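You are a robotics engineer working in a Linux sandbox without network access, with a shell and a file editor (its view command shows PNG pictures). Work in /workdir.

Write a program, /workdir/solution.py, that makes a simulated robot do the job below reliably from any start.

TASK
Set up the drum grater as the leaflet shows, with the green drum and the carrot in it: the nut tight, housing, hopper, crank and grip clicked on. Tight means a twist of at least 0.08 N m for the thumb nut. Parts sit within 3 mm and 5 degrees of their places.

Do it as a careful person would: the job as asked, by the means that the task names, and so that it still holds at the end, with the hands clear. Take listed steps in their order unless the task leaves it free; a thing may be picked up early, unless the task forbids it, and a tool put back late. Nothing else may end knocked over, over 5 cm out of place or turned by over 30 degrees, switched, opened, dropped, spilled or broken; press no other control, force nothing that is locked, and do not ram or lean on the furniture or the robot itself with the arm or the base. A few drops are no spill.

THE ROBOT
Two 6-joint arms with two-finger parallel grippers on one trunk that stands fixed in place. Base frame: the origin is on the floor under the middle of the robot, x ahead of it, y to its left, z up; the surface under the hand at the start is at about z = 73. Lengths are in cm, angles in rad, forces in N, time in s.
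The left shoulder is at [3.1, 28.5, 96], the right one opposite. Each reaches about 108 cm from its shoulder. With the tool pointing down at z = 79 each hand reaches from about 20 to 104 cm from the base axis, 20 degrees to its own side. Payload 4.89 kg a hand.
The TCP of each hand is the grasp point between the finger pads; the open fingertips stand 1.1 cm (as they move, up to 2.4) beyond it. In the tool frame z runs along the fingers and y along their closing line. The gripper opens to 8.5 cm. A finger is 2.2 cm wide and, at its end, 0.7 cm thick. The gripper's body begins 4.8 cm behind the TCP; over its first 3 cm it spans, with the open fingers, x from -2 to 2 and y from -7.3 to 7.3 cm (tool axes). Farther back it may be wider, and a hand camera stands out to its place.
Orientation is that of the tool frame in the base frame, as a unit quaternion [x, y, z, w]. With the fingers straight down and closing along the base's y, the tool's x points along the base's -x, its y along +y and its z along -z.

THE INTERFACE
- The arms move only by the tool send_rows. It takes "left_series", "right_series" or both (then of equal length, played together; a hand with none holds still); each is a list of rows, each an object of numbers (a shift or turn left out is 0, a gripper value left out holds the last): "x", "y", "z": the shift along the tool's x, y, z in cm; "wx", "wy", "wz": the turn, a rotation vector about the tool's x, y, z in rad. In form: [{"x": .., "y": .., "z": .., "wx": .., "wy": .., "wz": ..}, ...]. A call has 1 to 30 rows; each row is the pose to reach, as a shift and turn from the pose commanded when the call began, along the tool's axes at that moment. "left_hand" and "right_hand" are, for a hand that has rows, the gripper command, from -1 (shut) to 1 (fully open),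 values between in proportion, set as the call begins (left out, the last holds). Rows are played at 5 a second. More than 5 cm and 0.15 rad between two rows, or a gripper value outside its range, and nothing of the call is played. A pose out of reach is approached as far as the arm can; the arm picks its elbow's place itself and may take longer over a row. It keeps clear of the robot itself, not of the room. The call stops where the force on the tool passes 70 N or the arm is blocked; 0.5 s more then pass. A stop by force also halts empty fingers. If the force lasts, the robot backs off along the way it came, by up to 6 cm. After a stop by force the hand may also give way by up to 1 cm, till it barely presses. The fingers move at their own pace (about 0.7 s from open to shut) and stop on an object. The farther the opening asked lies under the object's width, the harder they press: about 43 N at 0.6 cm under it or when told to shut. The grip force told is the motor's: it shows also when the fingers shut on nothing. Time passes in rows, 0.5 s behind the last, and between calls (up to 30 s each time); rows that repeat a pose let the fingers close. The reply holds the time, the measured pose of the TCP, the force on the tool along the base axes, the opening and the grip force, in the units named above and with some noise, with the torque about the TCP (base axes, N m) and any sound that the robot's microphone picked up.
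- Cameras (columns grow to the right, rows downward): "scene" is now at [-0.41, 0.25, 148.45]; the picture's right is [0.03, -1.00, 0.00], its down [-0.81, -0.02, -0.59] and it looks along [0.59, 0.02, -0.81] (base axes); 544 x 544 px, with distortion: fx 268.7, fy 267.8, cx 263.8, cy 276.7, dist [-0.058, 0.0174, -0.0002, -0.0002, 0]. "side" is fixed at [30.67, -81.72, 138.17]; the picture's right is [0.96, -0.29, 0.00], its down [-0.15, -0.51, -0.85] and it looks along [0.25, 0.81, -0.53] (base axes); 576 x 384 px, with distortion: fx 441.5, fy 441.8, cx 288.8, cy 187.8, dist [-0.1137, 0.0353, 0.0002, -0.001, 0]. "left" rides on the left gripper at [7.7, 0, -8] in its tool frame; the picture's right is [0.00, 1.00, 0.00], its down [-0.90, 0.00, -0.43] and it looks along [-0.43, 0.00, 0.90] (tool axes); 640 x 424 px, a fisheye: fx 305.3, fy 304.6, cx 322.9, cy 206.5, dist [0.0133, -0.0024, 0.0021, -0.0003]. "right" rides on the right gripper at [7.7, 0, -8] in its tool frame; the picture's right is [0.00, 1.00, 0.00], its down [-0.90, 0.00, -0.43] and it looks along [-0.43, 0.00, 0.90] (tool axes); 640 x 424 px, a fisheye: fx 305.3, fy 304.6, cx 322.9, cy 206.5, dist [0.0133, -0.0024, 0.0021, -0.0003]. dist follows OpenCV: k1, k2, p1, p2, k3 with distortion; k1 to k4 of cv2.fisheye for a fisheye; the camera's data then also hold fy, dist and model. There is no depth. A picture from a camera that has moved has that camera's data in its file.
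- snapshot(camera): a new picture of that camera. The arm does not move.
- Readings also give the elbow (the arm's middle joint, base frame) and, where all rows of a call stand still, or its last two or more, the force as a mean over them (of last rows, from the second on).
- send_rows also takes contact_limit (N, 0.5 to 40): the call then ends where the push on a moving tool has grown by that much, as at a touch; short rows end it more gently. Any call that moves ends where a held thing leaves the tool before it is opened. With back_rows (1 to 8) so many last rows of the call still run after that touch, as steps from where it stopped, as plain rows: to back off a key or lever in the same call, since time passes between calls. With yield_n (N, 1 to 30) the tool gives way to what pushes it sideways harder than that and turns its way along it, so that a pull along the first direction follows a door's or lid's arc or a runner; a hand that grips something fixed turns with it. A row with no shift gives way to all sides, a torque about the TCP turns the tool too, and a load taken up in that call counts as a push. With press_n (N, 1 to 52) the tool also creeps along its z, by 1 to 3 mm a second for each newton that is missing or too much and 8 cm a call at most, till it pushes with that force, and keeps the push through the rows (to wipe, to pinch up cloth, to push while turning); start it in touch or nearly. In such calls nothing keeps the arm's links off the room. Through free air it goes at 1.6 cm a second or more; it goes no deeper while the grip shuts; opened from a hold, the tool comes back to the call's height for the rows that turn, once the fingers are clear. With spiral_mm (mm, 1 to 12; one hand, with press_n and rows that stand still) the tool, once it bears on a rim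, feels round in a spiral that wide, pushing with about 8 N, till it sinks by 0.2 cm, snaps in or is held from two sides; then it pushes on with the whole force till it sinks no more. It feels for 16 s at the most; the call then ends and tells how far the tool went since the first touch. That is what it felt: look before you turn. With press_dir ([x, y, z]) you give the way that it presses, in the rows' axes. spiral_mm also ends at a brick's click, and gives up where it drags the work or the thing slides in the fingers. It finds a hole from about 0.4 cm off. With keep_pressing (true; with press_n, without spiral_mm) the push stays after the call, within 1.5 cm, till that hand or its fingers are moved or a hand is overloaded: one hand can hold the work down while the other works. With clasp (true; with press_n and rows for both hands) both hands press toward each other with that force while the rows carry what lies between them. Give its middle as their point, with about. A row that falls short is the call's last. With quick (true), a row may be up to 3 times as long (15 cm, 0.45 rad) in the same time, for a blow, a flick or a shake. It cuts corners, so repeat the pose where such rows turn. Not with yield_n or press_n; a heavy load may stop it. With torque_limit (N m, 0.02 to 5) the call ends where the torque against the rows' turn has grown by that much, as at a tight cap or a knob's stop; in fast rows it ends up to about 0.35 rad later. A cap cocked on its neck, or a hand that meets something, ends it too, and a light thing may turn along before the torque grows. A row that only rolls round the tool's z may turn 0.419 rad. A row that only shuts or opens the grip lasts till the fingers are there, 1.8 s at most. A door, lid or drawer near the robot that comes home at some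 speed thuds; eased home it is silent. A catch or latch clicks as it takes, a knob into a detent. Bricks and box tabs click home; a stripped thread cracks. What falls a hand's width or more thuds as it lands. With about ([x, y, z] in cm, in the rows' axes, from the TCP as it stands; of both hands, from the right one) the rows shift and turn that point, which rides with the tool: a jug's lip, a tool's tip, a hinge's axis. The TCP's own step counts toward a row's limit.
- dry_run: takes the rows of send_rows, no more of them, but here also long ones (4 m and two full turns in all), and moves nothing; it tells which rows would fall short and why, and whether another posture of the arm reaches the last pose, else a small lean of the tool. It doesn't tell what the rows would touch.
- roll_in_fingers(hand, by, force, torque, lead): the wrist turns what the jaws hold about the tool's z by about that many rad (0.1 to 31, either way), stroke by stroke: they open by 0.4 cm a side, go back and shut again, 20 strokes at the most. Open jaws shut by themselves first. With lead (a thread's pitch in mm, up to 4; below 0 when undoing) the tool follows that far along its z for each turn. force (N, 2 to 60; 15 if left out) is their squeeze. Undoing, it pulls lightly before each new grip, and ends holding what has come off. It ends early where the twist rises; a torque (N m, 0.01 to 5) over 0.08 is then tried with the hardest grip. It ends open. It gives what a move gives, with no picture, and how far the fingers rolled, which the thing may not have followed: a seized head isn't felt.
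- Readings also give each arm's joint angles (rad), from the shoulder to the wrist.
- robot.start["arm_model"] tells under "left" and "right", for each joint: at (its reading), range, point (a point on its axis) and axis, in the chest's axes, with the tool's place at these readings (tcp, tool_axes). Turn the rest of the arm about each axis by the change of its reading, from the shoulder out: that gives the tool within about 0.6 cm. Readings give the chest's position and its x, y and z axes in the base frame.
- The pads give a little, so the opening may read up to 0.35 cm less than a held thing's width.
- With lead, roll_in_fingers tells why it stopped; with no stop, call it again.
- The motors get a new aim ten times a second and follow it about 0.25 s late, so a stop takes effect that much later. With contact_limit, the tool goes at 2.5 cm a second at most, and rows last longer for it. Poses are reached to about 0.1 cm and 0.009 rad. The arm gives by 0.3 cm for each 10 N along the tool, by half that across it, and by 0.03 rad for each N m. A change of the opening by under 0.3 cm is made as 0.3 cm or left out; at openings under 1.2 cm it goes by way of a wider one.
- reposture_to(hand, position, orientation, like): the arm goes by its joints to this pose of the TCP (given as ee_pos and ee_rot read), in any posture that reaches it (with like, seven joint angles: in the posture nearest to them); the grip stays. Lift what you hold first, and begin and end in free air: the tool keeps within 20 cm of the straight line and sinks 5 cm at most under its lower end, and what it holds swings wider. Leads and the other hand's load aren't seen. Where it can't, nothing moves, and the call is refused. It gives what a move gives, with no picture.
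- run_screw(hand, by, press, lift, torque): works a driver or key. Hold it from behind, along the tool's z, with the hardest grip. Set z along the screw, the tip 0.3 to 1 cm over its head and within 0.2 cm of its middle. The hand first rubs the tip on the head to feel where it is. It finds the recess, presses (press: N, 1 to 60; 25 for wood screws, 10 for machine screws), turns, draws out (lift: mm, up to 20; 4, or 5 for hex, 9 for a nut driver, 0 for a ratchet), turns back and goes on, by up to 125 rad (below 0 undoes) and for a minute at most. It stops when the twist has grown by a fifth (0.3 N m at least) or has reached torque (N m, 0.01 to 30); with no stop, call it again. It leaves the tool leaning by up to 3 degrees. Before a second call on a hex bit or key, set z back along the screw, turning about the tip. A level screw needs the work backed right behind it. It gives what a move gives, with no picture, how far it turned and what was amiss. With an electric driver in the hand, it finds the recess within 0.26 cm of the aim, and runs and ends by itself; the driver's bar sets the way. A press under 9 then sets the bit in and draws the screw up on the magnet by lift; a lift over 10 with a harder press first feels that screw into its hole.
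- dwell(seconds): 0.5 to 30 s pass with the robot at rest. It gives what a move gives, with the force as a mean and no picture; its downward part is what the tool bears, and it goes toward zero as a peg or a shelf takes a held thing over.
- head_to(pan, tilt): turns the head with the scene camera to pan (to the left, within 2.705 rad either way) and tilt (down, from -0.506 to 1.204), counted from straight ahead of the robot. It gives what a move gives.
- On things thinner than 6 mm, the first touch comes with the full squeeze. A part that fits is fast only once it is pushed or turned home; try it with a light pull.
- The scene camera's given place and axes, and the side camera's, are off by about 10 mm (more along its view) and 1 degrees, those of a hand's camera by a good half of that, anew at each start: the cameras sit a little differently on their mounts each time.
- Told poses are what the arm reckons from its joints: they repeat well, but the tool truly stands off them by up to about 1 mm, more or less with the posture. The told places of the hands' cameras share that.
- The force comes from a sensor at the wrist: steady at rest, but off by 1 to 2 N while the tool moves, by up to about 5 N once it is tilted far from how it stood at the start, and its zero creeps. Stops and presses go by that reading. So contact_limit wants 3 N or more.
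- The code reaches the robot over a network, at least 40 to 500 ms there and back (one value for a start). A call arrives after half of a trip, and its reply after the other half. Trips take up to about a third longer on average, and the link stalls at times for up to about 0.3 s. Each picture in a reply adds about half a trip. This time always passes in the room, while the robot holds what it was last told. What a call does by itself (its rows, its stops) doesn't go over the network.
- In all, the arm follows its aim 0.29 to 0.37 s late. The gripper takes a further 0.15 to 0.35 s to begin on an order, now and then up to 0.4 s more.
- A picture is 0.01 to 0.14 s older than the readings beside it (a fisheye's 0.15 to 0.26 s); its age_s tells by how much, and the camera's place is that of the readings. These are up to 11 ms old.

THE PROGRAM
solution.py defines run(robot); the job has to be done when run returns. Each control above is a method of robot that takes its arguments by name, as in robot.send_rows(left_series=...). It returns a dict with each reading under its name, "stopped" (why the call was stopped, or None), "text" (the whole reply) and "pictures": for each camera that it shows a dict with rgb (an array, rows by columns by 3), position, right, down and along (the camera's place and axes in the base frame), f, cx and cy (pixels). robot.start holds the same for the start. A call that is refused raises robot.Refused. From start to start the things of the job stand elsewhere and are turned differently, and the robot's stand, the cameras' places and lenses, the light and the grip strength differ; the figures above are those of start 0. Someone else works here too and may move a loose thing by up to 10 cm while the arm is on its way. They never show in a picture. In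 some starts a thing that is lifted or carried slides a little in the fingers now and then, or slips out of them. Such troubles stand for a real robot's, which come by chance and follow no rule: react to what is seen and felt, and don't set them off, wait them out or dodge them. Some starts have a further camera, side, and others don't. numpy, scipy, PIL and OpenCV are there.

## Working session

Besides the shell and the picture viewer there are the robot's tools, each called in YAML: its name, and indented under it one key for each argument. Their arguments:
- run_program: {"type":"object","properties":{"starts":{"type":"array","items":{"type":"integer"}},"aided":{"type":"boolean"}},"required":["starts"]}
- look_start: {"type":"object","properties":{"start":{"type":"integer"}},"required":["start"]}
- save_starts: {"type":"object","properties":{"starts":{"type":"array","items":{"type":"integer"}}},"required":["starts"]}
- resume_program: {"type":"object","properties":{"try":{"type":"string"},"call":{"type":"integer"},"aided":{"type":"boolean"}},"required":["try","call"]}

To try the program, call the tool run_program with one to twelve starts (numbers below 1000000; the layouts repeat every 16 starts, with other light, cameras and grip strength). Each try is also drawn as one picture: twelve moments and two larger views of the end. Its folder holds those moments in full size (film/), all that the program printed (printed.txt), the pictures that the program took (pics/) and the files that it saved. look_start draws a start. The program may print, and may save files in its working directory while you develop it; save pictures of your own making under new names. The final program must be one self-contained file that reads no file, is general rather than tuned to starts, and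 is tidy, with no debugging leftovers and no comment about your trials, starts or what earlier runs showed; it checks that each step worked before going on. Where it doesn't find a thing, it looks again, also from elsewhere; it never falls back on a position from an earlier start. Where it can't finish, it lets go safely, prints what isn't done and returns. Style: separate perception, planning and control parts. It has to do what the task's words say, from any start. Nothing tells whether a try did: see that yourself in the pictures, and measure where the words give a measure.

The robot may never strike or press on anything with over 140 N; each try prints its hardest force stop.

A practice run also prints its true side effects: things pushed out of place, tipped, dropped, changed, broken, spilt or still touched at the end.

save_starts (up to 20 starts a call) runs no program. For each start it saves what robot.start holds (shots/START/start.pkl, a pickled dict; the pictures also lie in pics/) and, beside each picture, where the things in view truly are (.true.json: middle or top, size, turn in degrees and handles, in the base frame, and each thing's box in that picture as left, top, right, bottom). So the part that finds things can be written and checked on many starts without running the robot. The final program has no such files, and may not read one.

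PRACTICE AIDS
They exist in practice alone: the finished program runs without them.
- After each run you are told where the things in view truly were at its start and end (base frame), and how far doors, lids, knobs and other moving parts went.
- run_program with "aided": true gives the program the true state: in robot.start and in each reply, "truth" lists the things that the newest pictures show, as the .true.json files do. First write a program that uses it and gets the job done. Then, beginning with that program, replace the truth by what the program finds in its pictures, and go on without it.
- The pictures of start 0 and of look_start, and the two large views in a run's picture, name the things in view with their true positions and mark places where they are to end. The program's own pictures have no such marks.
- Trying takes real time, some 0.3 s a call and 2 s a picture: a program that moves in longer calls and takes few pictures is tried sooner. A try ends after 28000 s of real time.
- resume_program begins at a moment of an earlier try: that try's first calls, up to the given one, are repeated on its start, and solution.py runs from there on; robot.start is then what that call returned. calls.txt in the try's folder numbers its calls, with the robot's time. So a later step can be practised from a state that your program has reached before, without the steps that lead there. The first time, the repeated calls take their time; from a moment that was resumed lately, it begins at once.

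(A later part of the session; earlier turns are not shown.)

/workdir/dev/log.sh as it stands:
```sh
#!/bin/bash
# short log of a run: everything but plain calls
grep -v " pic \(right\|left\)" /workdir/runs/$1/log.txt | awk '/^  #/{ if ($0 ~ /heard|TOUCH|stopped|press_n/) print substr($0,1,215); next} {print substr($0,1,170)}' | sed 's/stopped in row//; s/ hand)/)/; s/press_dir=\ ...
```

```bash
cd /workdir; for s in 53; do echo START $s; dev/log.sh 017_start$s | grep -v "fitted housing\|stand stand" | cut -c1-200 | sed -n '/== bush/,$p' | grep -v "^ \(examine\|confirm\)" | head -170; done
```

```text
START 53
== bush after call 167 real 301 cpu 38
 held bush im46 q 0.65 moved [-0.01 -0.01 -0.04] [-0.1 0.2 0. ] at [ 27.05 -11.33 4.02]
 picked bush right tilt 45 w 3.180 open 5.380
 #179 t377 l4 press_n=4 F [-5.2 -0.6 1.1] M [-0.02 -0.05 0.07] gap 5.630 P [-5.87 0.1 12.69] LF [-5.2 -0.6 1.1] [-0.02 -0.05 0.07] LP [-5.87 0.1 12.69] 
 held bush im47 q 0.57 moved [ 0.19 0.05 -0.08] [ 0. -2.3 -2.3] at [12.3 0.03 12.1 ]
 fitted drum im48 q 0.51 moved [ 0.02 0.01 -0.03] [0.7 0.2 0.1] at [-5.62 -0.05 12.1 ]
 held bush im49 q 0.60 moved [ 0. -0.01 -0.01] [-0. 0. -0.] at [ 9.16 -0.09 12.05]
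 fitted drum im50 q 0.52 moved [ 0.01 0.01 -0. ] [ 0.6 0. -0. ] at [-5.65 -0.02 12.05]
 #187 t394 r22 cl=5 F [ 0.7 -2.7 0.5] M [ 0.42 0.37 -0.4 ] gap 3.070 P [ 6.97 -0.61 12.73] LF [-0.8 -0.3 -0. ] [0.08 0.02 0.03] LP [-5.87 0.05 12.67] 17 (right): TOUCH 
 advanced bush short 0.603
 #188 t395 r4 press_n=6 F [ 2.4 -4.8 0.3] M [ 0.43 0.39 -0.39] gap 3.070 P [ 6.73 -0.58 12.76] LF [-0.6 -0. 0.7] [ 0.06 -0.01 0.04] LP [-5.87 0.05 12.68] 
 #189 t399 r14 press_n=6 F [ 6.3 -2.2 -3.4] M [ 0.42 0.24 -0.34] gap 3.070 P [ 6.41 -0.65 12.78] LF [-1.8 -1.1 1.5] [ 0.01 -0.06 -0.05] LP [-5.9 0.03 12.72] 
 slid in bush True short 0.050
 fitted drum im51 q 0.33 moved [-0.01 -0.03 -0. ] [-0.5 -0.2 -0.2] at [-5.66 -0.01 12.12]
 seated bush im52 q 0.83 moved [ 0. 0.05 -0.02] [0. 0.1 0.4] at [ 3.25 -0.02 12.16]
 SEATED bush True [0.05 0.04 0.52]
== crank after call 195 real 380 cpu 40
 REVIEW moved
 held crank im57 q 0.58 moved [-0.02 0.01 -0.01] [0. 0.2 0. ] at [22.97 -4.51 4.86]
 picked crank right tilt 0 w 1.960 open 4.160
 held crank im58 q 0.68 moved [ 0.02 0.02 -0.04] [0.2 0.3 0.2] at [-23.57 -8.41 4.02]
 #213 t466 r15 cl=4 F [ 0.2 -1.3 0.6] M [0.15 0.02 0.01] gap 1.970 P [-23.62 -8.18 2.82] 12 (right): TOUCH 
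 REVIEW moved
 held crank im62 q 0.59 moved [ 0.01 -0.01 0.01] [ 0.1 -0.6 0. ] at [-23.63 -8.24 3.92]
 picked crank left tilt 0 w 0.980 open 3.180
 held crank im63 q 0.60 moved [ 0.02 -0.03 0.03] [-0.3 -0.3 0. ] at [ -0.39 -16.55 24.37]
 held crank im65 q 0.51 moved [0. 0.02 0.03] [-0.2 0.5 0.1] at [ -0.33 -16.44 24.38]
 HANDED OVER by left
 fitted drum im67 q 0.26 moved [ 0.01 -0.03 -0.04] [ 0.2 0.1 -0.2] at [-5.67 -0.01 12.16]
 #247 t536 l4 press_n=4 F [-4.5 -0.8 6.6] M [0.13 0.11 0.04] gap 5.630 P [-5.79 0.52 12.65] LF [-4.5 -0.8 6.6] [0.13 0.11 0.04] LP [-5.79 0.52 12.65] 
 held crank im68 q 0.55 moved [ 0.1 0.07 -0.33] [ 0.5 -0.9 0.9] at [12.21 -0. 11.83]
 fitted drum im69 q 0.28 moved [-0.01 -0. -0. ] [-0.3 -0. -0. ] at [-5.63 -0.06 12.18]
 held crank im70 q 0.56 moved [-0. 0.01 -0.01] [ 0.1 -0.1 -0. ] at [ 9.16 -0.07 12.16]
 fitted drum im71 q 0.15 moved [0. 0. 0.] [0. 0. 0.] at [-5.67 -0.04 12.16]
 #255 t553 r22 cl=5 F [ 0.4 -1.5 0.8] M [ 0.13 0.15 -0.01] gap 1.970 P [ 6.39 0.02 14.63] LF [0.4 0.6 3.4] [0.16 0.25 0. ] LP [-5.77 0.52 12.65] 19 (right): TOUCH 
 advanced crank short 0.196
 slid in crank True short 0.196
 #256 t554 r4 press_n=4.5 clasp=True F [ 3.3 -2.6 1.8] M [ 0.18 -0.01 -0. ] gap 1.970 P [ 6.27 0.08 14.64] LF [-7.7 0.8 3.4] [0.15 0.06 0.12] LP [-5.77 0.53 12.67] 
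 #257 t556 r4 press_n=9.0 clasp=True F [ 5.6 -2.5 1.1] M [ 0.19 -0.05 0.1 ] gap 1.970 P [ 6.22 0.08 14.6 ] LF [-10.3 1.2 5.3] [0.23 0.2 0.03] LP [-5.72 0.58 12.67] {'heard': 'pop'}
 #258 t557 r4 press_n=13.5 clasp=True F [10.4 -1.1 0.8] M [ 0.18 -0. 0.05] gap 1.970 P [ 6.24 0.05 14.59] LF [-19.9 0.7 4.6] [0.27 0.11 0. ] LP [-5.7 0.6 12.69] 
 #259 t559 r4 press_n=6.5 clasp=True F [ 5.3 -0.6 1.1] M [ 0.21 -0.04 0.04] gap 1.970 P [ 6.24 0.04 14.59] LF [-11.5 0.4 5.7] [ 0.25 0.21 -0.06] LP [-5.7 0.58 12.67] 
 #260 t561 r4 press_n=1.5 clasp=True F [ 1.5 -1.6 0.1] M [ 0.21 -0.01 0.01] gap 1.970 P [ 6.27 0.05 14.6 ] LF [-3. 0.9 2.8] [0.23 0.23 0.06] LP [-5.72 0.53 12.65] 
 CLICK crank False pop grip force 39.900 40.800
 fitted drum im72 q 0.32 moved [ 0. -0. -0.01] [-0.2 0. -0. ] at [-5.56 -0.03 12.1 ]
 #265 t570 l2 left_hand=0.76 F [-0.4 0.4 2.8] M [0.21 0.06 0.08] gap 7.570 P [-5.65 0.57 12.65] LF [-0.4 0.4 2.8] [0.21 0.06 0.08] LP [-5.65 0.57 12.65] {'heard': 'snap'}
 #268 t575 l15 cl=3.5 F [-0.6 -0.2 2.8] M [0.23 0.06 0.06] gap 5.080 P [-6.82 0.54 12.61] LF [-0.6 -0.2 2.8] [0.23 0.06 0.06] LP [-6.82 0.54 12.61] 7 (left): TOUCH 
 #272 t584 r18 cl=3.5 F [ 1.2 -3.2 -2.2] M [ 0.44 0.3 -0.4 ] gap 1.280 P [ 8.62 -1.08 12.95] LF [-1.1 -0.3 2.5] [0.23 0.06 0.05] LP [-6.88 0.54 12.61] 12 (right): TOUCH 
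 #273 t585 r4 press_n=4.5 clasp=True F [ 4.2 -3. -2.5] M [ 0.44 0.26 -0.47] gap 1.280 P [ 8.63 -1.07 12.96] LF [-4.5 -0.4 3.4] [ 0.24 0. -0.01] LP [-6.86 0.57 12.6 ] 
 #274 t587 r4 press_n=9.0 clasp=True F [ 8.8 -2.8 -3.1] M [ 0.45 0.16 -0.54] gap 1.280 P [ 8.64 -1.09 12.99] LF [-11.7 1. 5. ] [ 0.24 -0.03 -0.03] LP [-6.81 0.55 12.6 ] 
 #275 t588 r4 press_n=13.5 clasp=True F [10.7 -3.3 -2.1] M [ 0.43 0.23 -0.52] gap 1.280 P [ 8.64 -1.09 12.99] LF [-14. -0.9 4.9] [ 0.21 -0.01 -0.07] LP [-6.8 0.56 12.6 ] 
 #276 t590 r4 press_n=18.0 clasp=True F [15.4 -3.5 -2.7] M [ 0.47 0.17 -0.6 ] gap 1.280 P [ 8.61 -1.1 13. ] LF [-22.5 -0.6 6. ] [ 0.23 -0.06 -0.09] LP [-6.8 0.56 12.6 ] 
 #277 t592 r4 press_n=22.5 clasp=True F [19.3 -1.4 -3.9] M [ 0.45 0.11 -0.65] gap 1.280 P [ 8.6 -1.11 13.03] LF [-28.3 -1.9 6.2] [ 0.23 -0.09 -0.13] LP [-6.79 0.56 12.6 ] 
 #278 t593 r4 press_n=27.0 clasp=True F [21.7 -3.3 -4.4] M [ 0.45 0.11 -0.61] gap 1.280 P [ 8.52 -1.09 13.03] LF [-32.5 0.6 6.3] [ 0.16 -0.08 -0.15] LP [-6.76 0.56 12.62] {'heard': 'snap'}
 #279 t595 r4 press_n=20.0 clasp=True F [16.5 -2.7 -3.6] M [ 0.47 0.17 -0.57] gap 1.280 P [ 8.53 -1.09 13.02] LF [-26. 0.1 5.6] [ 0.23 -0.13 -0.05] LP [-6.76 0.56 12.62] 
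 #280 t596 r4 press_n=13.0 clasp=True F [11.2 -3.2 -2.3] M [ 0.45 0.24 -0.51] gap 1.280 P [ 8.55 -1.09 13.01] LF [-14.3 -1. 4.7] [ 0.17 -0.04 -0.07] LP [-6.77 0.56 12.61] 
 #281 t598 r4 press_n=6.0 clasp=True F [ 6.2 -3.6 -1.3] M [ 0.49 0.31 -0.48] gap 1.280 P [ 8.56 -1.08 13. ] LF [-6.2 -1. 3.7] [ 0.21 -0.02 -0.03] LP [-6.78 0.56 12.6 ] 
 #282 t600 r4 press_n=1.5 clasp=True F [ 0.9 -3.3 -2.4] M [ 0.44 0.29 -0.4 ] gap 1.280 P [ 8.58 -1.02 12.94] LF [-1.1 -0.1 2.3] [0.19 0.05 0.09] LP [-6.83 0.56 12.6 ] 
 CLICK crank True snap grip force 0.000 0.000
 PRESSED HOME crank True
 fitted drum im73 q 0.24 moved [-0.01 -0.02 -0.04] [-0.4 -0.1 0.1] at [-5.57 -0.01 12.16]
 seated crank im74 q 0.64 moved [ 0.11 -0.07 -0.1 ] [ 0.2 -0.3 -0.8] at [ 5.03 -0.11 12.08]
 SEATED crank True [-0.01 0.1 0.66]
 #296 t629 r18 cl=3.5 F [ 0.6 -1.4 1. ] M [0.19 0.06 0. ] gap 2.960 P [ 0.05 0.01 22.91] 10 (right): TOUCH 
 #297 t631 r4 press_n=18 F [ 0.4 -2.7 17.9] M [0.08 0.13 0.01] gap 3.040 P [ 0.05 -0.01 22.89] 
 #298 t633 r4 press_n=22.5 F [ 0.2 -2.9 21.2] M [ 0.06 0.08 -0.05] gap 2.640 P [ 0.05 0.01 22.84] 
 #299 t635 r4 press_n=27.0 F [-0.1 -3.5 26.1] M [ 0.01 0.06 -0.05] gap 2.610 P [ 0.05 0.01 22.82] 
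 #300 t636 r4 press_n=31.5 F [-0.1 -4.2 31.3] M [-0. 0.1 -0.08] gap 2.640 P [ 0.05 0.03 22.79] 
 #301 t638 r4 press_n=36.0 F [-0.4 -5.3 36.3] M [-0.05 0.08 -0.08] gap 2.670 P [ 0.04 0.06 22.76] 
 #302 t639 r4 press_n=1.5 F [ 0.6 -1.8 4.1] M [ 0.11 0.06 -0.07] gap 2.550 P [ 0.07 0. 22.94] 
 CLICK housing False grip force 0.000 0.000
 #303 t641 r5 F [ 0.7 -1.4 -0.7] M [ 0.19 0.11 -0.03] gap 2.960 P 3 (right): the held thing left the tool 
 PRESSED HOME housing False
 seated housing im76 q 0.77 moved [ 0.01 0. -0.01] [-0.2 -0.1 -0. ] at [-0.39 -0.02 12.22]
== nut after call 307 real 666 cpu 64
 held nut im81 q 0.74 moved [ 0.11 -0.02 0.13] [ 1.4 3.7 -0. ] at [17.24 -8.92 4.18]
 picked nut right tilt 45 w 2.840 open 5.040
 fitted drum im82 q 0.06 moved [0. 0. 0.] [0. 0. 0.] at [-5.53 0.01 12.24]
 #327 t697 l4 press_n=4 F [-3.5 1.3 0.8] M [ 0. -0.1 -0.04] gap 5.630 P [-5.81 0.05 12.85] LF [-3.5 1.3 0.8] [ 0. -0.1 -0.04] LP [-5.81 0.05 12.85] 
 held nut im83 q 0.72 moved [ 0.11 0.01 -0.02] [-0. 0.2 0.2] at [12.33 0.05 12.23]
 fitted drum im84 q 0.00 moved [0. 0. 0.] [0. 0. 0.] at [-5.57 -0.01 12.12]
 held nut im85 q 0.68 moved [-0.01 -0. 0. ] [-0. 0. 0.] at [ 9.24 -0.15 12.18]
 fitted drum im86 q 0.00 moved [0. 0. 0.] [0. 0. 0.] at [-5.6 0.01 12.06]
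 #334 t710 r8 cl=5 F [ 1.6 -4. -0.2] M [ 0.45 0.44 -0.39] gap 2.750 P [ 9.67 -0.76 12.74] LF [-0.9 0.4 1. ] [-0.05 -0.04 0.05] LP [-5.78 0.01 12.89] 6 (right): TOUCH 
 advanced nut short 0.969
 #336 t714 r8 press_n=5 F [ 5.2 -0.3 -2. ] M [ 0.32 0.33 -0.22] gap 2.810 P [ 9.59 -0.45 12.88] LF [-3.5 0.2 0.9] [-0.07 0.04 -0.15] LP [-5.88 0.02 12.88] 
 #337 t716 r4 press_n=1 F [-0.2 -0.1 -1.6] M [ 0.31 0.27 -0.2 ] gap 2.810 P [ 9.65 -0.44 12.87] LF [ 0.8 -0.1 0.7] [-0.03 0.14 -0.14] LP [-5.82 0.02 12.88] 
 #338 t718 r10 cl=4 F [ 0.7 -1.3 -1.8] M [ 0.32 0.36 -0.21] gap 2.810 P [ 9.65 -0.43 12.84] LF [-0.1 0.6 1.1] [-0.03 0.03 -0.06] LP [-5.82 0.03 12.89] 6 (right): TOUCH 
 #339 t719 r4 press_n=1 F [ 0.9 -1.7 -2.1] M [ 0.31 0.3 -0.22] gap 2.810 P [ 9.65 -0.43 12.84] LF [-0.9 0.6 1.1] [ 0.01 -0.07 -0.05] LP [-5.82 0.02 12.89] 
 #351 t740 r3 quick=True torque_limit=0.3 F [ 0.7 -4.1 -2. ] M [ 0.31 0.33 -0.21] gap 2.750 P [ 9.67 -0.36 13.02] LF [0.1 1. 1.9] [ 0.02 -0.08 0.18] LP [-5.77 0.1 12.93] {'heard': 'pop'}
 #475 t961 r8 torque_limit=0.2 F [ 0.6 -4. -2.8] M [ 0.32 0.39 -0.5 ] gap 2.730 P [ 8.95 -0.83 12.54] LF [-1.2 0.2 0.7] [ 0.11 -0.09 0.03] LP [-5.81 0.02 12.88] 4 (right): the torque grew
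 SCREWED True pop short 0.257
 fitted drum im87 q 0.00 moved [0. 0. 0.] [0. 0. 0.] at [-5.58 0. 12.11]
 seated nut im88 q 0.81 moved [-0.15 -0.02 -0.01] [-0. -0.3 -0.2] at [ 6.31 -0.17 12.1 ]
 SEATED nut True [0.09 0.11 0.57]
 #495 t997 l18 cl=3.5 F [-0.8 0.1 1.8] M [-0.04 -0.08 0.02] gap 2.960 P [ 0.08 -0.04 23.02] 7 (left): TOUCH 
 #496 t999 l4 press_n=18 F [-3.2 -1.8 16.9] M [-0.11 -0.01 -0. ] gap 2.990 P [ 0.09 -0.1 22.98] 
 #497 t1001 l4 press_n=22.5 F [-3.5 0.5 21.4] M [-0.16 0.02 0.01] gap 2.610 P [ 0.07 -0.02 22.96] {'heard': 'snap'}
 #498 t1003 l4 press_n=1.5 F [-0.6 0.5 3.5] M [-0.08 -0.04 0.01] gap 2.550 P [ 0.07 -0. 23.08] 
 CLICK housing True snap grip force 0.900 0.000
 PRESSED HOME housing True
== grip after call 499 real 1418 cpu 74
 held grip im93 q 0.75 moved [ 0.02 -0.01 -0.03] [ 0.2 0.1 -0.1] at [13.82 0.52 5.07]
 picked grip right tilt 105 w 2.140 open 4.340
 held grip im94 q 0.67 moved [ 0.01 -0.04 -0.01] [-0. 0.1 -0.1] at [-18.75 -8.19 4.88]
 #516 t1051 r16 cl=4 F [ 0.5 -0.9 0.6] M [ 0.14 0.13 -0.05] gap 2.230 P [-20.15 -8.23 3.16] 12 (right): TOUCH 
 held grip im98 q 0.84 moved [-0.01 -0. 0. ] [-0. -0. -0.] at [-18.72 -8.5 5.01]
 picked grip right tilt 60 w 2.140 open 4.340
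 fitted drum im99 q 0.04 moved [0. 0. 0.] [0. 0. 0.] at [-5.6 -0.01 12.16]
 #538 t1098 l4 press_n=4 F [-5.9 -1. 2.1] M [-0.02 -0.13 -0.14] gap 5.630 P [-5.83 0.03 12.84] LF [-5.9 -1. 2.1] [-0.02 -0.13 -0.14] LP [-5.83 0.03 12.84] 
 held grip im99 q 0.71 moved [ 0.13 -0.03 0.01] [ 0. -0.1 0.1] at [12.89 -0.11 5.77]
 fitted drum im100 q 0.00 moved [0. 0. 0.] [0. 0. 0.] at [-5.55 -0.06 12.12]
 fitted crank im100 q 0.41 moved [ 0.01 -0. -0. ] [-0.1 -0. 0. ] at [ 5.06 -0.09 12.11]
 held grip im101 q 0.76 moved [-0.04 -0.02 -0.01] [-0. 0. 0.] at [ 9.9 -0.13 5.72]
 fitted drum im102 q 0.00 moved [0. 0. 0.] [0. 0. 0.] at [-5.56 -0.08 12.09]
 fitted crank im102 q 0.54 moved [ 0.01 -0.09 -0.02] [-1.3 0. 0.1] at [ 5.06 -0.13 12.08]
 #546 t1115 r22 cl=5 F [ 1.6 -2.1 -1.4] M [ 0.34 0.24 -0.17] gap 2.290 P [ 8.76 -0.69 7.43] LF [-2.2 -0.4 1. ] [-0.01 -0.08 0.03] LP [-5.84 0.03 12.87] 22 (right): TOUCH 
 advanced grip short 0.020
 slid in grip True short 0.020
 fitted drum im103 q 0.00 moved [0. 0. 0.] [0. 0. 0.] at [-5.64 0.16 12.23]
 fitted crank im103 q 0.64 moved [ 0.03 -0.03 -0.02] [-0.2 -0.1 -0. ] at [ 4.99 0.08 12.21]
grip: the fingers missed the grip
 fitted drum im104 q 0.12 moved [0. 0. 0.] [0. 0. 0.] at [-5.53 -0.02 12.18]
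 #568 t1166 l4 press_n=4 F [-3.4 -0.6 -0. ] M [-0.13 -0.18 -0.11] gap 5.710 P [-5.8 -0.13 12.72] LF [-3.4 -0.6 -0. ] [-0.13 -0.18 -0.11] LP [-5.8 -0.13 12.72] 
 advanced grip short -0.103
 slid in grip True short -0.103
grip: the arm fell short
 fitted drum im104 q 0.13 moved [0. 0. 0.] [0. 0. 0.] at [-5.52 -0.03 12.18]
 #594 t1229 l4 press_n=4 F [-1.6 1.9 3.3] M [-0.15 -0.18 -0.1 ] gap 5.710 P [-5.78 -0.3 12.81] LF [-1.6 1.9 3.3] [-0.15 -0.18 -0.1 ] LP [-5.78 -0.3 12.81] 
 advanced grip short -0.114
 slid in grip True short -0.114
 fitted drum im104 q 0.00 moved [0. 0. 0.] [0. 0. 0.] at [-5.59 0.16 12.25]
 fitted crank im104 q 0.67 moved [ 0.03 0.02 -0.02] [ 0.7 -0.1 0. ] at [ 5.04 0.06 12.22]
grip: the fingers missed the grip
 fitted drum im105 q 0.00 moved [0. 0. 0.] [0. 0. 0.] at [-5.54 -0.01 12.17]
 #624 t1297 l4 press_n=4 F [-1.6 0.5 -0.1] M [-0.08 -0.21 -0.11] gap 5.710 P [-5.8 -0.12 12.79] LF [-1.6 0.5 -0.1] [-0.08 -0.21 -0.11] LP [-5.8 -0.12 12.79] 
 advanced grip short -0.052
 slid in grip True short -0.052
grip: the arm fell short
 fitted drum im105 q 0.00 moved [0. 0. 0.] [0. 0. 0.] at [-5.55 -0.01 12.17]
 #651 t1361 l4 press_n=4 F [-2. 0.8 0.2] M [-0.15 -0.16 -0.13] gap 5.680 P [-5.78 -0.23 12.78] LF [-2. 0.8 0.2] [-0.15 -0.16 -0.13] LP [-5.78 -0.23 12.78] 
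 advanced grip short -0.101
 slid in grip True short -0.101
grip: the arm fell short
 fitted drum im105 q 0.11 moved [0. 0. 0.] [0. 0. 0.] at [-5.53 -0.01 12.18]
 #674 t1420 l4 press_n=4 F [-5. 3.1 3.7] M [-0.16 -0.25 -0.18] gap 5.680 P [-5.67 -0.28 12.79] LF [-5. 3.1 3.7] [-0.16 -0.25 -0.18] LP [-5.67 -0.28 12.79] 
 advanced grip short -0.061
 slid in grip True short -0.061
grip: the arm fell short
 fitted drum im105 q 0.00 moved [0. 0. 0.] [0. 0. 0.] at [-5.52 -0.03 12.17]
 #701 t1484 l4 press_n=4 F [-4. 0.1 3.9] M [-0.23 -0.18 -0.18] gap 5.680 P [-5.74 -0.27 12.82] LF [-4. 0.1 3.9] [-0.23 -0.18 -0.18] LP [-5.74 -0.27 12.82] 
 #707 t1498 r4 cl=5 F [ 1.4 -2.5 -1.6] M [ 0.37 0.27 -0.28] gap 2.230 P [ 8.98 -0.77 6.84] LF [-2.1 1.1 1. ] [-0.16 -0.16 -0.13] LP [-5.78 -0.24 12.82] 4 (right): TOUCH 
 advanced grip short -0.058
 slid in grip True short -0.058
grip: the arm fell short
 fitted drum im105 q 0.12 moved [0. 0. 0.] [0. 0. 0.] at [-5.55 -0.02 12.15]
 #724 t1544 l4 press_n=4 F [-3.5 2.9 3.2] M [-0.13 -0.13 -0.15] gap 5.710 P [-5.68 -0.31 12.8 ] LF [-3.5 2.9 3.2] [-0.13 -0.13 -0.15] LP [-5.68 -0.31 12.8 ] 
 #730 t1558 r4 cl=5 F [ 1.6 -2.9 -1.7] M [ 0.39 0.33 -0.31] gap 2.230 P [ 8.98 -0.84 6.95] LF [-1.7 1.5 1.3] [-0.17 -0.11 -0.11] LP [-5.75 -0.34 12.8 ] 4 (right): TOUCH 
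 advanced grip short -0.053
 slid in grip True short -0.053
grip: the arm fell short
 fitted drum im105 q 0.13 moved [0. 0. 0.] [0. 0. 0.] at [-5.53 -0.04 12.19]
 #750 t1606 l4 press_n=4 F [-4.5 1.2 0.2] M [-0.08 -0.23 -0.22] gap 5.710 P [-5.73 -0.25 12.84] LF [-4.5 1.2 0.2] [-0.08 -0.23 -0.22] LP [-5.73 -0.25 12.84] 
 #756 t1621 r4 cl=5 F [ 2.1 -2.5 -1.8] M [ 0.38 0.34 -0.28] gap 2.230 P [ 8.96 -0.8 6.89] LF [-2.7 0.7 1. ] [-0.16 -0.27 -0.14] LP [-5.75 -0.34 12.86] 4 (right): TOUCH 
 advanced grip short -0.076
 slid in grip True short -0.076
grip: the arm fell short
 fitted drum im105 q 0.12 moved [0. 0. 0.] [0. 0. 0.] at [-5.5 -0.03 12.18]
 #772 t1664 l4 press_n=4 F [-4.7 2.5 4.3] M [-0.11 -0.2 -0.17] gap 5.680 P [-5.64 -0.31 12.82] LF [-4.7 2.5 4.3] [-0.11 -0.2 -0.17] LP [-5.64 -0.31 12.82] 
 #778 t1680 r4 cl=5 F [ 1.6 -3. -2.1] M [ 0.44 0.37 -0.32] gap 2.230 P [ 9.1 -0.76 6.92] LF [-1.8 0.9 1.4] [-0.12 -0.15 -0.13] LP [-5.66 -0.32 12.83] 4 (right): TOUCH 
 advanced grip short -0.039
```

```bash
cd /workdir; wc -l src/*.py; ls runs | tail -8
```

```text
    80 src/00_head.py
   146 src/10_solid.py
   126 src/12_parts.py
   172 src/20_view.py
   221 src/24_fit.py
    72 src/40_kin.py
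   261 src/42_world.py
    91 src/44_grasp.py
   321 src/46_transfer.py
   113 src/50_find.py
   160 src/60_control.py
   283 src/70_survey.py
   469 src/80_work.py
    81 src/90_job.py
  2596 total
014_start17
014_start18
015_start19
015_start21
016_start22
016_start37
017_start38
017_start53
```

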